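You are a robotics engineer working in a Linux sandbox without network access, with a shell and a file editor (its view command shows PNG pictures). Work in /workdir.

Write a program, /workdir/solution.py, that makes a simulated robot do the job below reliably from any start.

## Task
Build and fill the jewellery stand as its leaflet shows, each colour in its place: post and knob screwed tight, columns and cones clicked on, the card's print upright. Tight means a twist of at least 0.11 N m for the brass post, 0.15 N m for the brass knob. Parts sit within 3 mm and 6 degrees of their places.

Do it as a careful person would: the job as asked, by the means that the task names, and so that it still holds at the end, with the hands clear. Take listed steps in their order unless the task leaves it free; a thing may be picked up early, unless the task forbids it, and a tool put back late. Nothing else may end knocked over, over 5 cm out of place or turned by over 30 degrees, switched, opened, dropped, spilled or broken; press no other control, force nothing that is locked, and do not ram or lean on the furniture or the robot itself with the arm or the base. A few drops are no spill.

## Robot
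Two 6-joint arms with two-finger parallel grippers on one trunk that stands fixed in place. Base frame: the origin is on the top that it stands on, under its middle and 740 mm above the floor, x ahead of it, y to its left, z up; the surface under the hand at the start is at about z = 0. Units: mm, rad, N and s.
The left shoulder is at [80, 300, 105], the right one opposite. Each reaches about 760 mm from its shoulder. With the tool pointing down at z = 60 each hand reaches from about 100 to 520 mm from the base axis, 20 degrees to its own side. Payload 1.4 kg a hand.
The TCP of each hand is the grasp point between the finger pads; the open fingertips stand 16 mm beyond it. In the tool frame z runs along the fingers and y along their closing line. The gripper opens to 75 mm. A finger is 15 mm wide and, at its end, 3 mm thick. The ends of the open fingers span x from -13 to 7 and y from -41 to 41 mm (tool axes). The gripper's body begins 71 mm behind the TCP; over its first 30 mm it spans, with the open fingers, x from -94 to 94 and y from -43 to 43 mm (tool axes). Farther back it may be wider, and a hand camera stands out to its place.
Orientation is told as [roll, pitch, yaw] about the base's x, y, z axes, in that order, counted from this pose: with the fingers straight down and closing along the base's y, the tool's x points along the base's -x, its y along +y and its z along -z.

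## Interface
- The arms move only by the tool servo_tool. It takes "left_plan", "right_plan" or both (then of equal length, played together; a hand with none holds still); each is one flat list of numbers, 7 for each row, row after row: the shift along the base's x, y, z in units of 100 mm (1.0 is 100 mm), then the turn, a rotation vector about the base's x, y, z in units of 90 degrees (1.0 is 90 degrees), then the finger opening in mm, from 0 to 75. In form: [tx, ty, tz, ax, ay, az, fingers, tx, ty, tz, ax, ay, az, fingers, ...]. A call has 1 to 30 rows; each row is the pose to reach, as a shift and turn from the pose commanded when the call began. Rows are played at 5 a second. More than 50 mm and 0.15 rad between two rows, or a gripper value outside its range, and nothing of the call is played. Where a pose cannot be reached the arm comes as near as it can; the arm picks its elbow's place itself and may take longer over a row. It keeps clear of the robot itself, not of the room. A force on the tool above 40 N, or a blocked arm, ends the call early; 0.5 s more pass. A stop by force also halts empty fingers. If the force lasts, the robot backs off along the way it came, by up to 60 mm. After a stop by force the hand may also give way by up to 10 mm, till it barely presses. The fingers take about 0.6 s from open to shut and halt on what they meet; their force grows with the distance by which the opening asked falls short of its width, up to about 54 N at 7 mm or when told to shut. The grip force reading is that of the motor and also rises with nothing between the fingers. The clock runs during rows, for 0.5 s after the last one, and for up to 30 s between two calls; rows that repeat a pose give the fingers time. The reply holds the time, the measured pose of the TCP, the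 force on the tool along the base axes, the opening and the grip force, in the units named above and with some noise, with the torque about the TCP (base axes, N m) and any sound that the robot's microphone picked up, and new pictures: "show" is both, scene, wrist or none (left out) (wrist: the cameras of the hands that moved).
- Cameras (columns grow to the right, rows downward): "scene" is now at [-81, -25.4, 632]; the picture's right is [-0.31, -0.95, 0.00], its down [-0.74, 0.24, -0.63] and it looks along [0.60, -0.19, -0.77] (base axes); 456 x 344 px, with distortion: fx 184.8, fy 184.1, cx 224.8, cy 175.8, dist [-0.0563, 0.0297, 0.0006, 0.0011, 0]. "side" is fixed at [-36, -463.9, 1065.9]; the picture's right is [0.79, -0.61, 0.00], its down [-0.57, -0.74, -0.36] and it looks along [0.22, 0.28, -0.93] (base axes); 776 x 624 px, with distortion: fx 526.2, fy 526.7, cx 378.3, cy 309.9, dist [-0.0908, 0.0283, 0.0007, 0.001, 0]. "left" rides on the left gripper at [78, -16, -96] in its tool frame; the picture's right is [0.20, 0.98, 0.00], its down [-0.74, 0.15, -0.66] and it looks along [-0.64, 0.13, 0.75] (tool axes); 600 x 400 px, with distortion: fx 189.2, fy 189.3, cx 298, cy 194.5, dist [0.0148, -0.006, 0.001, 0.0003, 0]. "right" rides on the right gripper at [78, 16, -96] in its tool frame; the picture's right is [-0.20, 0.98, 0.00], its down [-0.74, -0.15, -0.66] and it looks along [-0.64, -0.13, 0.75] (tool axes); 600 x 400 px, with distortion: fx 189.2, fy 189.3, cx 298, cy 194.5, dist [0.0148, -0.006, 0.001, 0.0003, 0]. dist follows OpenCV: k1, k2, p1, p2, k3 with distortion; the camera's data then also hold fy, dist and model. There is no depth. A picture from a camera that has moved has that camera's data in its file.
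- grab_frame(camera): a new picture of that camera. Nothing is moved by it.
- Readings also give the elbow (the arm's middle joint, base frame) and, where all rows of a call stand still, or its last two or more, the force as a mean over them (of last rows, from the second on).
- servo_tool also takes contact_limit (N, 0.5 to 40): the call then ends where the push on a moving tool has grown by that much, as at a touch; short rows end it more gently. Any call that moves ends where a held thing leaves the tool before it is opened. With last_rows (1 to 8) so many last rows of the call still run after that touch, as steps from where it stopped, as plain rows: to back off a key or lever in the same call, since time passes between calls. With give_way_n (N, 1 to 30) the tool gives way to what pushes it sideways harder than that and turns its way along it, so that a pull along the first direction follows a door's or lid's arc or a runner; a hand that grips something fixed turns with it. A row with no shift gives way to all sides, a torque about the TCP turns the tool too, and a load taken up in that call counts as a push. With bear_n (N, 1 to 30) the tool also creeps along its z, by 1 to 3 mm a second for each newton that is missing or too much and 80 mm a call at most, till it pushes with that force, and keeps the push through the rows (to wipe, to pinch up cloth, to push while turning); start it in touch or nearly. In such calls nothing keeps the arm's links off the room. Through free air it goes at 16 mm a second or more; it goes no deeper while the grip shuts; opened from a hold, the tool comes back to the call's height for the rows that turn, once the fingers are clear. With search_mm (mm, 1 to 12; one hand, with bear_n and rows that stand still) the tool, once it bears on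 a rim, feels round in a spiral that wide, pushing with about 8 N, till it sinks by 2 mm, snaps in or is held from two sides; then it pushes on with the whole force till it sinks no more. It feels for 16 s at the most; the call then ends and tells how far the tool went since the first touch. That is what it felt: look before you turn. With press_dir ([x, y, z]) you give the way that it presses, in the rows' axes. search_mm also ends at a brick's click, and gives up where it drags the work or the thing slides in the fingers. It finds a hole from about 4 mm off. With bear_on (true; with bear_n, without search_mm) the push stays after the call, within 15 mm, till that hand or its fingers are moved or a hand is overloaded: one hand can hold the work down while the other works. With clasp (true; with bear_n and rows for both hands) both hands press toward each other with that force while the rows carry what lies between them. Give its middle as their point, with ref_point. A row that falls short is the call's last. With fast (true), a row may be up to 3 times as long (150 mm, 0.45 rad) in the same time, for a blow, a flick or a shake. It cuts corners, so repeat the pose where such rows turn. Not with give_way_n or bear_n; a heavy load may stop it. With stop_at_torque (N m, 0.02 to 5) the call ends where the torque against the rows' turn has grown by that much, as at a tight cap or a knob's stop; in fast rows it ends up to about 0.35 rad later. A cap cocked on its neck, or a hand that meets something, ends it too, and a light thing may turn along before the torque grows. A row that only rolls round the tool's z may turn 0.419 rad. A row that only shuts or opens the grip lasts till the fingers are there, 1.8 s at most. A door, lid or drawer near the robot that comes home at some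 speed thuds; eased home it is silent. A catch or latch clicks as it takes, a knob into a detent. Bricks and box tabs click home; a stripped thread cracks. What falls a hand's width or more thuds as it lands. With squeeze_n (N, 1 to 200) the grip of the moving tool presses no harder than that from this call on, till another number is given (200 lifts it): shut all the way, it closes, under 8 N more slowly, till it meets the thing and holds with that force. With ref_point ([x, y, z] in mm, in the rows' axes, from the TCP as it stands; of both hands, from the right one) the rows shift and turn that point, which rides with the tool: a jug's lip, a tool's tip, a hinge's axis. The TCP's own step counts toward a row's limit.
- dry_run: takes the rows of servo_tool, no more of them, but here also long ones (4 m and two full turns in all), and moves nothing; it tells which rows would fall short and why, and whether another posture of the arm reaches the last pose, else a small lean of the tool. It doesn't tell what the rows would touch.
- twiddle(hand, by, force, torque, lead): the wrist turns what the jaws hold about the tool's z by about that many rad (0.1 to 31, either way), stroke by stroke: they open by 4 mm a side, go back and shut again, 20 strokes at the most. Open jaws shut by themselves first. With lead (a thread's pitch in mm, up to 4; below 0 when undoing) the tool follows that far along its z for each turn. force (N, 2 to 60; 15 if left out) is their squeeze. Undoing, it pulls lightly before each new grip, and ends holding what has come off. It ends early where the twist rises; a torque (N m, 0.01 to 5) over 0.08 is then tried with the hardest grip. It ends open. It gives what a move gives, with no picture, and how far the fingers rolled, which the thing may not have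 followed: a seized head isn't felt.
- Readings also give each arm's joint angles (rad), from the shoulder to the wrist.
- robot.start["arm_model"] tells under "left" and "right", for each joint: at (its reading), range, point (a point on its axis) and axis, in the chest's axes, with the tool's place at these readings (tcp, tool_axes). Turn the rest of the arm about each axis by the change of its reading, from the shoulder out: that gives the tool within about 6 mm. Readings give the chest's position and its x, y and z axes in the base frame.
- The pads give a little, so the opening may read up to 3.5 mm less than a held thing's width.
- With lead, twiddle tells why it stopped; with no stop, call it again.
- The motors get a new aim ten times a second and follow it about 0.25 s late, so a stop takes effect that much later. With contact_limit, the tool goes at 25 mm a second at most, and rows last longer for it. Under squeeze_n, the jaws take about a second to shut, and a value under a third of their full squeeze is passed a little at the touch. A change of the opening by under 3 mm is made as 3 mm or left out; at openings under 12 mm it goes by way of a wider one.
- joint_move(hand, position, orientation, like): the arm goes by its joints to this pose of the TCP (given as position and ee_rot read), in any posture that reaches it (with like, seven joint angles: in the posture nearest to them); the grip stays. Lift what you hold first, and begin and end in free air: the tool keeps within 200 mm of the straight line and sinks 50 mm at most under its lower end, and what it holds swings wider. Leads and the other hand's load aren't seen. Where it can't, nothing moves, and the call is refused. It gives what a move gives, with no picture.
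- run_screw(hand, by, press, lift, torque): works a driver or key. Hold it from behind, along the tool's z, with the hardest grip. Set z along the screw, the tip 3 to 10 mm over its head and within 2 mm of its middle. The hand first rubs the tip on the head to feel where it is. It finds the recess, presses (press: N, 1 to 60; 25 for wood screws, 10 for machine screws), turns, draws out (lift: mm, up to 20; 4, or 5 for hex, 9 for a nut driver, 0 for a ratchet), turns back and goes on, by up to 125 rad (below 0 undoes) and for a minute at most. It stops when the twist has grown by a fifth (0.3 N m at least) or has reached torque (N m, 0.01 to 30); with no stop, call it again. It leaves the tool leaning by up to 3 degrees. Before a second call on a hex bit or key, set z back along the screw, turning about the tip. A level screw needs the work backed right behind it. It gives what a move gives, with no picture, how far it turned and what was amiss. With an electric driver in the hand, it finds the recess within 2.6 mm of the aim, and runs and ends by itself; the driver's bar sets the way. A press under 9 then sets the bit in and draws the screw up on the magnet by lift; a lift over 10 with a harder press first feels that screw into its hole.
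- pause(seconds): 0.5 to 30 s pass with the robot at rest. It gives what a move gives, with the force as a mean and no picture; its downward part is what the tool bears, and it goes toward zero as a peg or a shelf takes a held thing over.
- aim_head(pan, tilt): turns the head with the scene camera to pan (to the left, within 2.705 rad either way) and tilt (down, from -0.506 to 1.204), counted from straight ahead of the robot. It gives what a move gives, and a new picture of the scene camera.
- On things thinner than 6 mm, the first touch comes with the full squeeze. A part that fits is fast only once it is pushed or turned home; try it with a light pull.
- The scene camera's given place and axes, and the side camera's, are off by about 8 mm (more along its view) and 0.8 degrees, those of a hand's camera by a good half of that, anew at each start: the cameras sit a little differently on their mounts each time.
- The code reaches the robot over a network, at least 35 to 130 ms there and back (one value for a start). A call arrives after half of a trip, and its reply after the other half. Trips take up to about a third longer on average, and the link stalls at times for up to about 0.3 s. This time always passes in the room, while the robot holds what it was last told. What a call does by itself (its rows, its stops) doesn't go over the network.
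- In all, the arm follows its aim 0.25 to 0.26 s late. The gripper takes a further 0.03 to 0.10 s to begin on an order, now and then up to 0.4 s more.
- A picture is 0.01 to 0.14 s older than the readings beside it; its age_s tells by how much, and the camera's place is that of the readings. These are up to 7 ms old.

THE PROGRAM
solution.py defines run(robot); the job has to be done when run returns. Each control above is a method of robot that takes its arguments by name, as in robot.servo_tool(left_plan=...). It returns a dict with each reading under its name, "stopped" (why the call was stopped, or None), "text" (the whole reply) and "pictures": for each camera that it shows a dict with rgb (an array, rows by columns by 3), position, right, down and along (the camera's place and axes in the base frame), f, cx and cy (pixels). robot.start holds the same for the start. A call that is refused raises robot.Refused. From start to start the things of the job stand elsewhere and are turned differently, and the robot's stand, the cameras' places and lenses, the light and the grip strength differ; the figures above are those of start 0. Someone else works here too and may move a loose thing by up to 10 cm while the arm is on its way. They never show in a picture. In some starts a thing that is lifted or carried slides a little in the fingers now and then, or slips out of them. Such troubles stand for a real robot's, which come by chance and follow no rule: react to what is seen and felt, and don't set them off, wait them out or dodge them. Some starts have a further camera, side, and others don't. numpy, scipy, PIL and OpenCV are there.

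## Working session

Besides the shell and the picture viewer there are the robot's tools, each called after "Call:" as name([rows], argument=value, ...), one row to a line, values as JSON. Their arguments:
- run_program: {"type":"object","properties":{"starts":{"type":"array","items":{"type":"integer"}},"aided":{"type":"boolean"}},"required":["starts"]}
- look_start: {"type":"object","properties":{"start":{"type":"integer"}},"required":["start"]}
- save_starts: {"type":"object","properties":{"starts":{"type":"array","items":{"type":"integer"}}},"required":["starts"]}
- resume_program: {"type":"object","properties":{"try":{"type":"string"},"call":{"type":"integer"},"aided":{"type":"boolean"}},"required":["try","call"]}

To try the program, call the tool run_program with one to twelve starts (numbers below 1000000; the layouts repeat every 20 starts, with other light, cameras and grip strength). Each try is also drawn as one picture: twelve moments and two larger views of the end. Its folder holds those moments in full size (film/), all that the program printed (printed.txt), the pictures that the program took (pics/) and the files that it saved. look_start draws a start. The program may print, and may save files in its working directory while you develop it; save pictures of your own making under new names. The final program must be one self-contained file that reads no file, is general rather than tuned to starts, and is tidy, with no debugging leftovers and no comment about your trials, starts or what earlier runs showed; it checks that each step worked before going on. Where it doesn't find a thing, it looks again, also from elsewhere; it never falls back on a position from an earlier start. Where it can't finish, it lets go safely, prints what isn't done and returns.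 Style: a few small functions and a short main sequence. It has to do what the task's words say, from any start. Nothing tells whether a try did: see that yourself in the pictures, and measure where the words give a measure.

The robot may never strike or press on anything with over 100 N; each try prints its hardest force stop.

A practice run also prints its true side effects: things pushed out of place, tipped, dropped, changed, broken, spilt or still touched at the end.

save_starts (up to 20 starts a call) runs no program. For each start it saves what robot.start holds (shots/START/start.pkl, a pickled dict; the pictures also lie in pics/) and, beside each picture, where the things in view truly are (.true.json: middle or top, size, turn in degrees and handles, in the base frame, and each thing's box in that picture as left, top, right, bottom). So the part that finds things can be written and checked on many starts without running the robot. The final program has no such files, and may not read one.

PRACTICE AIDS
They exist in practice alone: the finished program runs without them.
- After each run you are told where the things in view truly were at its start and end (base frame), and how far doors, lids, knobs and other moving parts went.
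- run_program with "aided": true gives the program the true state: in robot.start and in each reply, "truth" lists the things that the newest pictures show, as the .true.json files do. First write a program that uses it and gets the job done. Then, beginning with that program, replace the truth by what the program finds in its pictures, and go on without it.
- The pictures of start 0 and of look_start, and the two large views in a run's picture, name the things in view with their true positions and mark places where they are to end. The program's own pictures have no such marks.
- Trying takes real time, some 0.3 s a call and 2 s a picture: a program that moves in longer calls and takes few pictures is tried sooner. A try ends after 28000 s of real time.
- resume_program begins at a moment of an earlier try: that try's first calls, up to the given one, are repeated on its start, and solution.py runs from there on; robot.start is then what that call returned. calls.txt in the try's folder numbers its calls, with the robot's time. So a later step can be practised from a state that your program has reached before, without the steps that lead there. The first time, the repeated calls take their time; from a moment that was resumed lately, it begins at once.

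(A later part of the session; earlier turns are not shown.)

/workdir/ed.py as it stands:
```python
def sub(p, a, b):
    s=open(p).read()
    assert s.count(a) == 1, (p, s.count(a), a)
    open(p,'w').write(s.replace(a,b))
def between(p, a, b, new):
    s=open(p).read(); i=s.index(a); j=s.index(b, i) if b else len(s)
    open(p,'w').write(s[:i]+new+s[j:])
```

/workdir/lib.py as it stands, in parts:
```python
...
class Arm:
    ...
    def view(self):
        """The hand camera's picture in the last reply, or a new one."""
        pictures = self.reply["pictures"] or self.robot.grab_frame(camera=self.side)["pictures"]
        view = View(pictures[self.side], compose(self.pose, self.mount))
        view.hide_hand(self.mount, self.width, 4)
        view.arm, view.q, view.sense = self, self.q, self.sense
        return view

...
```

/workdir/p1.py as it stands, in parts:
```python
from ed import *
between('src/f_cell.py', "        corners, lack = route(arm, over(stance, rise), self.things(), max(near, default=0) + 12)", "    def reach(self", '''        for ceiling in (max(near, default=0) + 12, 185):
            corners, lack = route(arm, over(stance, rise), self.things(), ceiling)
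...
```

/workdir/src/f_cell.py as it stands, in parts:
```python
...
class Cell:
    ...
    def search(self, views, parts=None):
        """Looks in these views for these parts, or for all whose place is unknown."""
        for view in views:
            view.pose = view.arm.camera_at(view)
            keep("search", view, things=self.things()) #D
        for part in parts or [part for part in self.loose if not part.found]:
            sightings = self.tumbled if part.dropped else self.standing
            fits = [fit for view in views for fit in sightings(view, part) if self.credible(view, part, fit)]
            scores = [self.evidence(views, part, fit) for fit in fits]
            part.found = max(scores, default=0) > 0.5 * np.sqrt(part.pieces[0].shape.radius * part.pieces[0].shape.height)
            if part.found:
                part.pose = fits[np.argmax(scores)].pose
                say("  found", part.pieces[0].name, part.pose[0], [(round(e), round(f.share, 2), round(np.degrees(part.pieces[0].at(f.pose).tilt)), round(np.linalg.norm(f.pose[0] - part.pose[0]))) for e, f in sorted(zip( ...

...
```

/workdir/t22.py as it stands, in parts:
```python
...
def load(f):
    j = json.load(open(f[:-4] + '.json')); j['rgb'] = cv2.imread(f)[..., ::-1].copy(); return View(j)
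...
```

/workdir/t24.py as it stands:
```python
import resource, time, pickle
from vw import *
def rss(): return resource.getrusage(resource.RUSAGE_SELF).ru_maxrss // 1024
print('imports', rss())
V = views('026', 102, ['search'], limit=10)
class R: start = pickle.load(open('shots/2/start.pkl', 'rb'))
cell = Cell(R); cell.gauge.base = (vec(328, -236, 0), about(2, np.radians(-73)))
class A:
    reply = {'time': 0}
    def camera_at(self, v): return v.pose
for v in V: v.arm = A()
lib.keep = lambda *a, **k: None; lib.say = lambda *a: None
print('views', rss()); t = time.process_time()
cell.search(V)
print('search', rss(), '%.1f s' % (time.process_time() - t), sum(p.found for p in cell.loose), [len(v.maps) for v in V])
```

```bash
cd /workdir; cat > e6.py <<'EOF'
from ed import sub
sub('src/f_cell.py', '''            part.found = max(scores, default=0)''', '''            for view in views:
                view.maps.clear()
            part.found = max(scores, default=0)''')
EOF
python3 e6.py; ./build.sh; python3 t24.py; python3 - <<'EOF'
import json,glob
f=sorted(glob.glob('shots/0/**/*.true.json',recursive=True))[0]
j=json.load(open(f)); 
for t in (j if isinstance(j,list) else j.get('things',j)): print(t)
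EOF
for p in "111 yellow" "118 purple" "102 green"; do set -- $p; echo "== $p"; awk "/^put $2/{f=1} f&&/^put /&&!/^put $2/{exit} f" runs/026_start$1/dbg.txt | grep -v "sink\|reach" | cut -c1-150 | head -60; done
```

```text
imports 77
views 132
search 214 30.0 s 17 [0, 0, 0, 0, 0, 0, 0, 0, 0, 0]
{'name': 'marble base', 'centre': [284.0, -228.0, 19.0], 'size': [300.0, 170.0, 38.0], 'yaw': -83.0, 'tilt': 0, 'foot_top_z': [0.0, 38.0]}
{'name': 'red bangle', 'centre': [440.0, -31.0, 8.0], 'size': [70.0, 70.0, 16.0], 'yaw': -179.0, 'tilt': 0, 'foot_top_z': [0.0, 16.0], 'box': [-21, 74, 36, 141]}
{'name': 'yellow bangle', 'centre': [246.0, -14.0, 8.0], 'size': [70.0, 70.0, 16.0], 'yaw': 174.0, 'tilt': 0, 'foot_top_z': [0.0, 16.0]}
{'name': 'green bangle', 'centre': [348.0, 115.0, 8.0], 'size': [70.0, 70.0, 16.0], 'yaw': -167.0, 'tilt': 0, 'foot_top_z': [0.0, 16.0], 'box': [16, -18, 139, 78]}
{'name': 'blue bangle', 'centre': [155.0, 117.0, 8.0], 'size': [70.0, 70.0, 16.0], 'yaw': 171.0, 'tilt': 0, 'foot_top_z': [0.0, 16.0]}
{'name': 'white bangle', 'centre': [536.0, 25.0, 8.0], 'size': [70.0, 70.0, 16.0], 'yaw': 177.0, 'tilt': 0, 'foot_top_z': [0.0, 16.0], 'box': [59, 161, 125, 204]}
{'name': 'purple bangle', 'centre': [351.0, 21.0, 8.0], 'size': [70.0, 70.0, 16.0], 'yaw': 177.0, 'tilt': 0, 'foot_top_z': [0.0, 16.0], 'box': [-17, -13, 28, 60]}
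{'name': 'gold ring', 'centre': [272.0, 124.0, 5.0], 'size': [24.0, 23.0, 10.0], 'yaw': 162.0, 'tilt': 0, 'foot_top_z': [0.0, 10.0]}
{'name': 'pink ring', 'centre': [446.0, 106.0, 5.0], 'size': [24.0, 23.0, 10.0], 'yaw': 150.0, 'tilt': 0, 'foot_top_z': [0.0, 10.0], 'box': [115, 124, 144, 146]}
{'name': 'teal ring', 'centre': [152.0, 208.0, 5.0], 'size': [24.0, 23.0, 10.0], 'yaw': -168.0, 'tilt': 0, 'foot_top_z': [0.0, 10.0]}
{'name': 'trinket dish', 'centre': [305.0, -525.0, 8.0], 'size': [72.0, 72.0, 16.0], 'yaw': -170.0, 'tilt': 0, 'foot_top_z': [0.0, 17.0]}
{'name': 'price card', 'centre': [164.0, -647.0, 31.0], 'size': [60.0, 3.0, 45.0], 'yaw': -117.0, 'tilt': 0, 'foot_top_z': [8.0, 53.0]}
{'name': 'bangle column', 'centre': [446.0, -439.0, 41.0], 'size': [50.0, 50.0, 82.0], 'yaw': -54.0, 'tilt': 0, 'foot_top_z': [0.0, 82.0]}
{'name': 'bangle column', 'centre': [391.0, -604.0, 41.0], 'size': [50.0, 50.0, 82.0], 'yaw': -88.0, 'tilt': 0, 'foot_top_z': [0.0, 82.0]}
{'name': 'ring cone', 'centre': [155.0, -427.0, 22.0], 'size': [28.0, 27.0, 44.0], 'yaw': -103.0, 'tilt': 0, 'foot_top_z': [0.0, 44.0]}
{'name': 'ring cone', 'centre': [311.0, -429.0, 22.0], 'size': [28.0, 27.0, 44.0], 'yaw': -114.0, 'tilt': 0, 'foot_top_z': [0.0, 44.0]}
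== 111 yellow
put yellow bangle t979
  gauge slab True 246 294 [ 1.   0.1  0.1  1.9 -0.2  0.5]
  held [158] [200] [-0.4 -0.3  1.   1.1 -1.5  0.3]  [159] [-0.4 -0.3  1.   1.3 -2.4  0.3] w 68.3
  gauge slab True 246 293 [-0.2  1.1 -0.1  2.9  0.2  2.1]
  held [151] [200] [-0.4 -0.3  1.1  0.4 -2.1  0.5]  [151] [-0.4 -0.3  1.1  0.3 -3.1  0.5] w 68.3
  settled 1 [-0.6 -0.3 -1.6] [ 2.4 -0.8 -5.1  1.6 -2.1  2. ]
  laid [ 0.4  0.7 -1. ] t1000 F[1.1, 0.8, 5.7] M[-0.14, 0.12, -0.02] w68.3 f51 
  gauge slab True 215 280 [-0.6  1.1  1.1  1.4  1.2  0.4]
  held [71] [103] [ 0.7 -0.8 -0.6  8.5  6.  -0. ]  [71] [ 0.7 -0.8 -0.7  8.9  6.2 -0.1] w 68.3
  second [ 1.2  0.9 -0.4] felt -0.0 yaw 2.39
  settled 4 [-1.5 -0.8 -1.1] [-0.2 -0.9 -4.1  1.8 -1.1 -0.8]
  centred [-1.5 -0.8  0.4] t1008 F[1.2, 1.4, 1.8] M[0.03, 0.08, -0.01] w68.3 f51 
  gauge slab True 260 325 [ 1.5 -0.   0.6  2.9 -1.5  1. ]
  placed yellow bangle [190] [227] [ 0.5 -2.  -0.1  5.7 -9.6 -0.1]
  gauge slab True 221 256 [ 1.   0.2  0.1  1.1 -3.8 -1.9]
  placed yellow bangle [85] [119] [ 0.  -2.   0.   1.4 -2.5  0. ]
  gauge slab True 585 733 [ 1.4  1.6  0.   6.9 -3.9 -0.8]
  placed yellow bangle [145] [191] [ 0.4 -2.7  0.3 -2.4 -5.8  0.2]
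TROUBLE Trouble('the yellow bangle is not on its place') t1021
  gauge slab True 665 803 [ 1.3 -0.4  0.4  0.4 -1.7  3.3]
  gauge slab True 660 767 [ 0.7 -0.1  0.3  0.7 -1.3  1.5]
  placed yellow bangle [89] [150] [-0.4 -1.6 -0.2  5.  -3.3  0. ]
pick white bangle left [450.7 139.5  -1.2] tilt 0.00 cost 0.0 t1034
  sight white bangle [260] [267] [-1.  -0.3  3.7 -0.4  2.2  0.5]
  sight white bangle [269] [278] [0.  0.6 1.6 0.3 1.3 0. ]
  settled 4 [ 0.1 -0.8  0.3] [ 0.4 -3.5 -1.9 -1.2 -0.9  0.9]
  floor -1.3
  settled 0 [-0.4 -0.8 -2.5] [ 0.4 -3.5 -1.9 -1.2 -0.9  0.9]
  down [ 0.7 -0.8  2.4] t1057 F[1.9, -1.7, 6.4] M[0.27, 0.07, 0.06] w74.8 f0 
  shut t1058 F[1.6, -1.4, 5.9] M[0.18, 0.06, 0.06] w68.3 f51 
  held [141] [185] [ 1.5  0.8  0.1 -0.4 -2.8 -1. ]  [143] [ 1.5  0.7  0.  -0.5 -2.2 -0.9] w 68.3
aside white bangle left [125.   0.   0.] gap 45 lean 0.20 left 0.00
  held [138] [188] [ 1.1  0.6  0.6  1.2 -3.5 -1.1]  [139] [ 1.1  0.6  0.6  1.2 -3.5 -1.2] w 68.3
pick white bangle right [120.9   2.7   4.2] tilt 0.00 cost 0.8 t1087
  sight white bangle [256] [298] [-1.7 -2.3  0.6  1.6  6.2 -0.2]
  sight white bangle [257] [299] [-0.3 -0.6 -0.6  0.4  6.3  0. ]
  settled 1 [-0.  -0.1  0.3] [ 0.6 -1.1 -1.4  3.7  1.7 -1.7]
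  floor 0.0
  settled 1 [-0.2 -1.1 -2.1] [ 0.6 -1.1  1.2 -0.7  1.7 -1.7]
  down [ 1.6 -0.1  1.9] t1106 F[-0.4, -4.0, 0.4] M[0.06, 0.05, 0.04] w75.1 f0 
  shut t1108 F[0.2, -5.0, 0.2] M[0.12, 0.06, 0.02] w67.7 f51 
  held [109] [197] [-0.7 -0.4  0.  -3.1 -9.3  1.4]  [109] [-0.7 -0.4  0.  -3.1 -9.7  1.4] w 67.7
== 118 purple
put purple bangle t1270
  gauge slab True 238 304 [-1.8 -0.   0.1 -2.4  3.2  3.4]
  held [178] [222] [ -0.4  -0.5   1.  -11.9  -3.6   1.6]  [196] [ -0.9  -0.8   1.9 -14.1 -14.9   1.9] w 67.3
  gauge slab True 240 301 [-1.2 -0.6 -0.1 -2.6  1.8  0.5]
  held [193] [222] [ -0.6  -0.7   1.3 -12.1  -4.4   1.7]  [194] [ -0.7  -0.7   1.3 -12.4  -5.2   1.7] w 67.3
  settled 1 [-0.   0.1  1.8] [ 2.4 -5.   3.3 -4.9 -2.1 -0.9]
  laid [ 0.4 -0.7 -1.4] t1293 F[2.6, 0.5, 9.0] M[-0.05, 0.23, 0.06] w67.3 f53 
  gauge slab True 249 380 [-0.4 -1.1 -0.4 -5.1  2.8 -1.6]
  held [106] [116] [ -0.6  -0.6   1.6 -12.7  -6.    1.7]  [106] [ -0.7  -0.7   1.9 -11.7  -4.9   1.6] w 67.3
  second [ 0.5 -0.2  0.2] felt -0.4 yaw 0.90
  settled 1 [ 0.2 -0.2  1.2] [ 2.4 -4.8 -1.4 -2.8 -2.1 -0.9]
  centred [ 0.2 -0.2  2.7] t1296 F[-5.6, 1.1, -2.9] M[0.03, -0.06, 0.06] w67.3 f54 
  gauge slab True 270 321 [-0.9  0.7  0.2 -1.6  1.6  3.9]
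  placed purple bangle [193] [213] [ 1.  -2.9 -0.3 -3.1 16.6 -0.3]
  gauge slab True 375 432 [ 0.  -2.  -0.9 -7.7  0.2 -2.8]
  placed purple bangle [135] [195] [ 0.2 -2.3 -0.2  1.3 -4.7  0.1]
  gauge slab True 284 325 [ 0.2 -1.2 -0.3 -2.   2.1 -2.2]
  placed purple bangle [152] [188] [ 0.9 -2.9 -0.3 -2.7  3.4 -0.1]
TROUBLE Trouble('the purple bangle is not on its place') t1308
  gauge slab True 611 727 [ 0.5 -0.8 -0.3 -0.1  0.7  0.3]
  gauge slab True 604 703 [ 0.3 -0.5 -0.2  0.1  0.7 -0.2]
  placed purple bangle [128] [157] [ 0.7 -4.  -0.4 -9.2 -5.8 -0.1]
  gauge slab True 401 463 [-0.5 -0.8 -0.4 -5.2  0.1  0.2]
  placed purple bangle [135] [194] [ 0.2 -2.2 -0.4  4.2 -5.   0.1]
  gauge slab True 273 320 [-0.1 -0.6 -0.1 -1.4  2.4 -2.3]
  placed purple bangle [168] [186] [ 1.  -3.1 -0.5 -9.6  6.5 -0.2]
pick purple bangle right [ 378.  -338.5   50.4] tilt 0.00 cost 0.8 t1322
  sight purple bangle [202] [218] [-0.3 -0.1 -2.   0.7  2.8 -0. ]
  sight purple bangle [174] [195] [ 0.1 -0.1 -0.2  0.4  1.7 -0. ]
  settled 4 [ 0.4 -0.9  0.1] [-0.5 -0.1 -6.9 -0.2 -2.3 -0.8]
  settled 0 [ 1.2 -1.2  1.5] [-0.5 -0.1 -6.9 -0.2 -2.3 -0.8]
  down [-1.8 -0.5 -1.3] t1336 F[-0.3, 0.2, 1.7] M[0.03, 0.04, 0.04] w75.1 f0 
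  shut t1338 F[1.1, 0.8, 4.3] M[-0.06, 0.08, 0.01] w67.3 f54 
  held [177] [221] [ 0.1 -0.2 -1.1 10.   4.5 -1.3]  [194] [-0.3 -0.6 -0.4  6.  -4.6 -0.8] w 67.3
put purple bangle t1340
  gauge slab True 232 298 [-0.6  0.3  0.1 -0.9  0.7  0.8]
  held [196] [224] [-0.4 -0.6 -0.3  5.9 -4.4 -0.9]  [196] [-0.4 -0.6 -0.4  5.9 -4.3 -0.8] w 67.3
  gauge slab True 238 295 [-1.2  0.   0.  -1.7  2.1  1.9]
  held [193] [224] [-0.3 -0.6 -0.4  5.9 -4.2 -0.9]  [193] [-0.3 -0.6 -0.5  5.9 -4.1 -0.9] w 67.3
  settled 1 [-0.4  0.4 -0.1] [-4.5 -1.1 -5.2  2.3 -0.8 -0.7]
  laid [-0.   0.5 -2.2] t1361 F[1.8, 0.3, 6.5] M[-0.12, 0.14, -0.06] w67.3 f54 
  gauge slab True 245 376 [-0.  -0.2 -0.3 -4.4  0.8 -0.7]
  held [110] [125] [-0.1 -0.5 -0.7  3.   1.7 -0.5]  [110] [-0.1 -0.5 -0.8  3.   1.8 -0.5] w 67.3
  second [ 0.7  0.2 -0.2] felt -1.2 yaw 0.90
  settled 4 [-0.8  0.6  0.1] [ 0.3  1.9 -9.6  2.6  1.8  1.5]
  centred [-0.8  0.6  1.6] t1368 F[-0.9, -1.1, 1.4] M[0.03, -0.01, 0.04] w67.3 f54 
  gauge slab True 250 321 [-0.2 -0.5  0.2 -1.7 -0.3 -0.5]
  placed purple bangle [200] [223] [-1.9 -1.3 -0.4 -0.2 16.8 -0. ]
  gauge slab True 382 427 [-0.5 -1.7 -0.7 -7.3  0.5 -0.8]
  placed purple bangle [141] [185] [-3.2 -0.4  0.  15.2  9.1  0.2]
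  gauge slab True 272 323 [ 0.5 -0.8 -0.2 -0.8  0.9 -2.5]
  placed purple bangle [165] [194] [-1.8 -1.4 -0.5 -3.6  3.6 -0.1]
TROUBLE Trouble('the purple bangle is not on its place') t1380
  gauge slab True 594 726 [ 0.7 -0.   0.   0.2 -0.4  1.5]
  gauge slab True 589 703 [ 0.4  0.   0.1  0.4 -0.3  0.7]
  placed purple bangle [114] [159] [ -2.1  -2.4  -0.3  -7.8 -16.6   0.1]
  gauge slab True 454 513 [-0.5 -1.1 -0.3 -5.4 -0.3 -0.3]
  placed purple bangle [136] [183] [-3.  -0.7  0.  12.3  1.2  0.2]
  gauge slab True 274 321 [ 0.2 -0.1 -0.2 -0.6  1.5 -1.1]
  placed purple bangle [153] [192] [-1.9 -1.5 -0.2 -2.4  2.3 -0.1]
== 102 green
put green bangle t1276
  gauge slab True 179 237 [ 0.2  0.8  0.7  1.9 -2.2  2.2]
  held [95] [190] [-0.2 -0.6  1.  -4.7 -3.3  1.3]  [95] [-0.3 -0.7  1.1 -4.6 -4.6  1.3] w 67.8
  gauge slab True 171 233 [0.1 0.2 0.1 2.2 0.5 0.8]
  held [125] [197] [-0.6 -0.7  1.5 -4.6 -9.7  1.3]  [126] [ -0.7  -0.7   1.7  -4.8 -12.2   1.4] w 67.8
  settled 1 [-0.8  0.3 -0.1] [ 3.8 -2.6  0.1 -4.5  1.5  0.3]
  laid [ 0.7  0.3 -1.4] t1296 F[1.0, 0.6, 9.0] M[0.07, 0.23, 0.0] w67.8 f60 
  gauge slab True 232 286 [ 0.1  0.6  0.3  2.5 -1.3  2.1]
  held [71] [99] [ -0.3  -0.5   0.3  -4.  -18.1   1.1]  [70] [ -0.2  -0.5  -0.4  -3.5 -31.6   0.9] w 67.8
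  second [ 0.7  0.1 -0.9] felt -0.4 yaw 2.58
  settled 4 [-1.3  0.5 -0.7] [ 0.5 -3.7 -2.3 -3.3 -2.3  0.6]
  centred [-1.3  0.5  0.8] t1304 F[2.8, 2.0, 0.0] M[0.02, -0.09, 0.03] w67.8 f60 
  gauge slab True 177 249 [ 0.1  0.9  0.2  2.4 -0.2  1.3]
  placed green bangle [150] [210] [-1.1 -2.1 -0.2 -9.7 -6.2  0.2]
  gauge slab True 158 213 [ 0.1  0.1  0.2  1.4 -0.8 -0.2]
  placed green bangle [153] [191] [ -0.5  -1.9   0.1   2.6 -11.4   0.1]
  gauge slab True 605 759 [ 0.5  0.1  0.1  4.3 -2.2 -0. ]
  placed green bangle [118] [196] [-1.1 -1.8  0.1  3.8  9.5  0.1]
TROUBLE Trouble('the green bangle is not on its place') t1315
  gauge slab True 597 785 [-0.3 -0.7 -0.4 -0.6  1.4 -0.7]
  gauge slab True 591 762 [-0.2 -0.5 -0.3 -0.5  1.1 -0.7]
  placed green bangle [145] [161] [-1.2 -1.7 -0.4 -8.  -1.4 -0. ]
pick purple bangle right [327.1   8.9  -4.4] tilt 0.00 cost 0.2 t1322
  sight purple bangle [201] [272] [-2.1 -0.8  4.3  1.3  2.2  0.6]
  sight purple bangle [215] [287] [-0.1  0.3  0.4 -1.6  2.1  0.1]
  settled 1 [ 0.4  0.1 -0.2] [ -0.4  -1.2 -10.7   2.3   0.6   1.6]
  floor 1.4
  settled 2 [-0.5 -0.6 -1.8] [-0.4 -4.1 -0.4 -1.1  0.6  2.2]
  down [ 1.1 -0.1  1.6] t1343 F[3.8, 2.6, -0.2] M[-0.05, 0.0, 0.03] w75.0 f0 
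  shut t1345 F[4.1, 3.2, -0.4] M[-0.05, -0.01, 0.01] w67.8 f61 
  held [149] [192] [-1.2 -0.7  1.8 -3.6 -5.4  1.8]  [148] [-1.4 -0.7  2.1 -3.3 -8.2  1.8] w 67.8
```

```bash
cd /workdir && wc -l src/*.py && cat build.sh
```

```text
  121 src/a_geom.py
  263 src/b_shapes.py
  251 src/c_vision.py
  311 src/d_arm.py
   80 src/e_plan.py
  287 src/f_cell.py
  252 src/g_hand.py
  264 src/h_steps.py
   60 src/z_main.py
 1889 total
#!/bin/bash
# usage: build.sh [body]   (default: src/z_main.py)
cd /workdir
cat src/[a-y]_*.py > lib.py
cat lib.py ${1:-src/z_main.py} > solution.py
python3 -m py_compile solution.py
```

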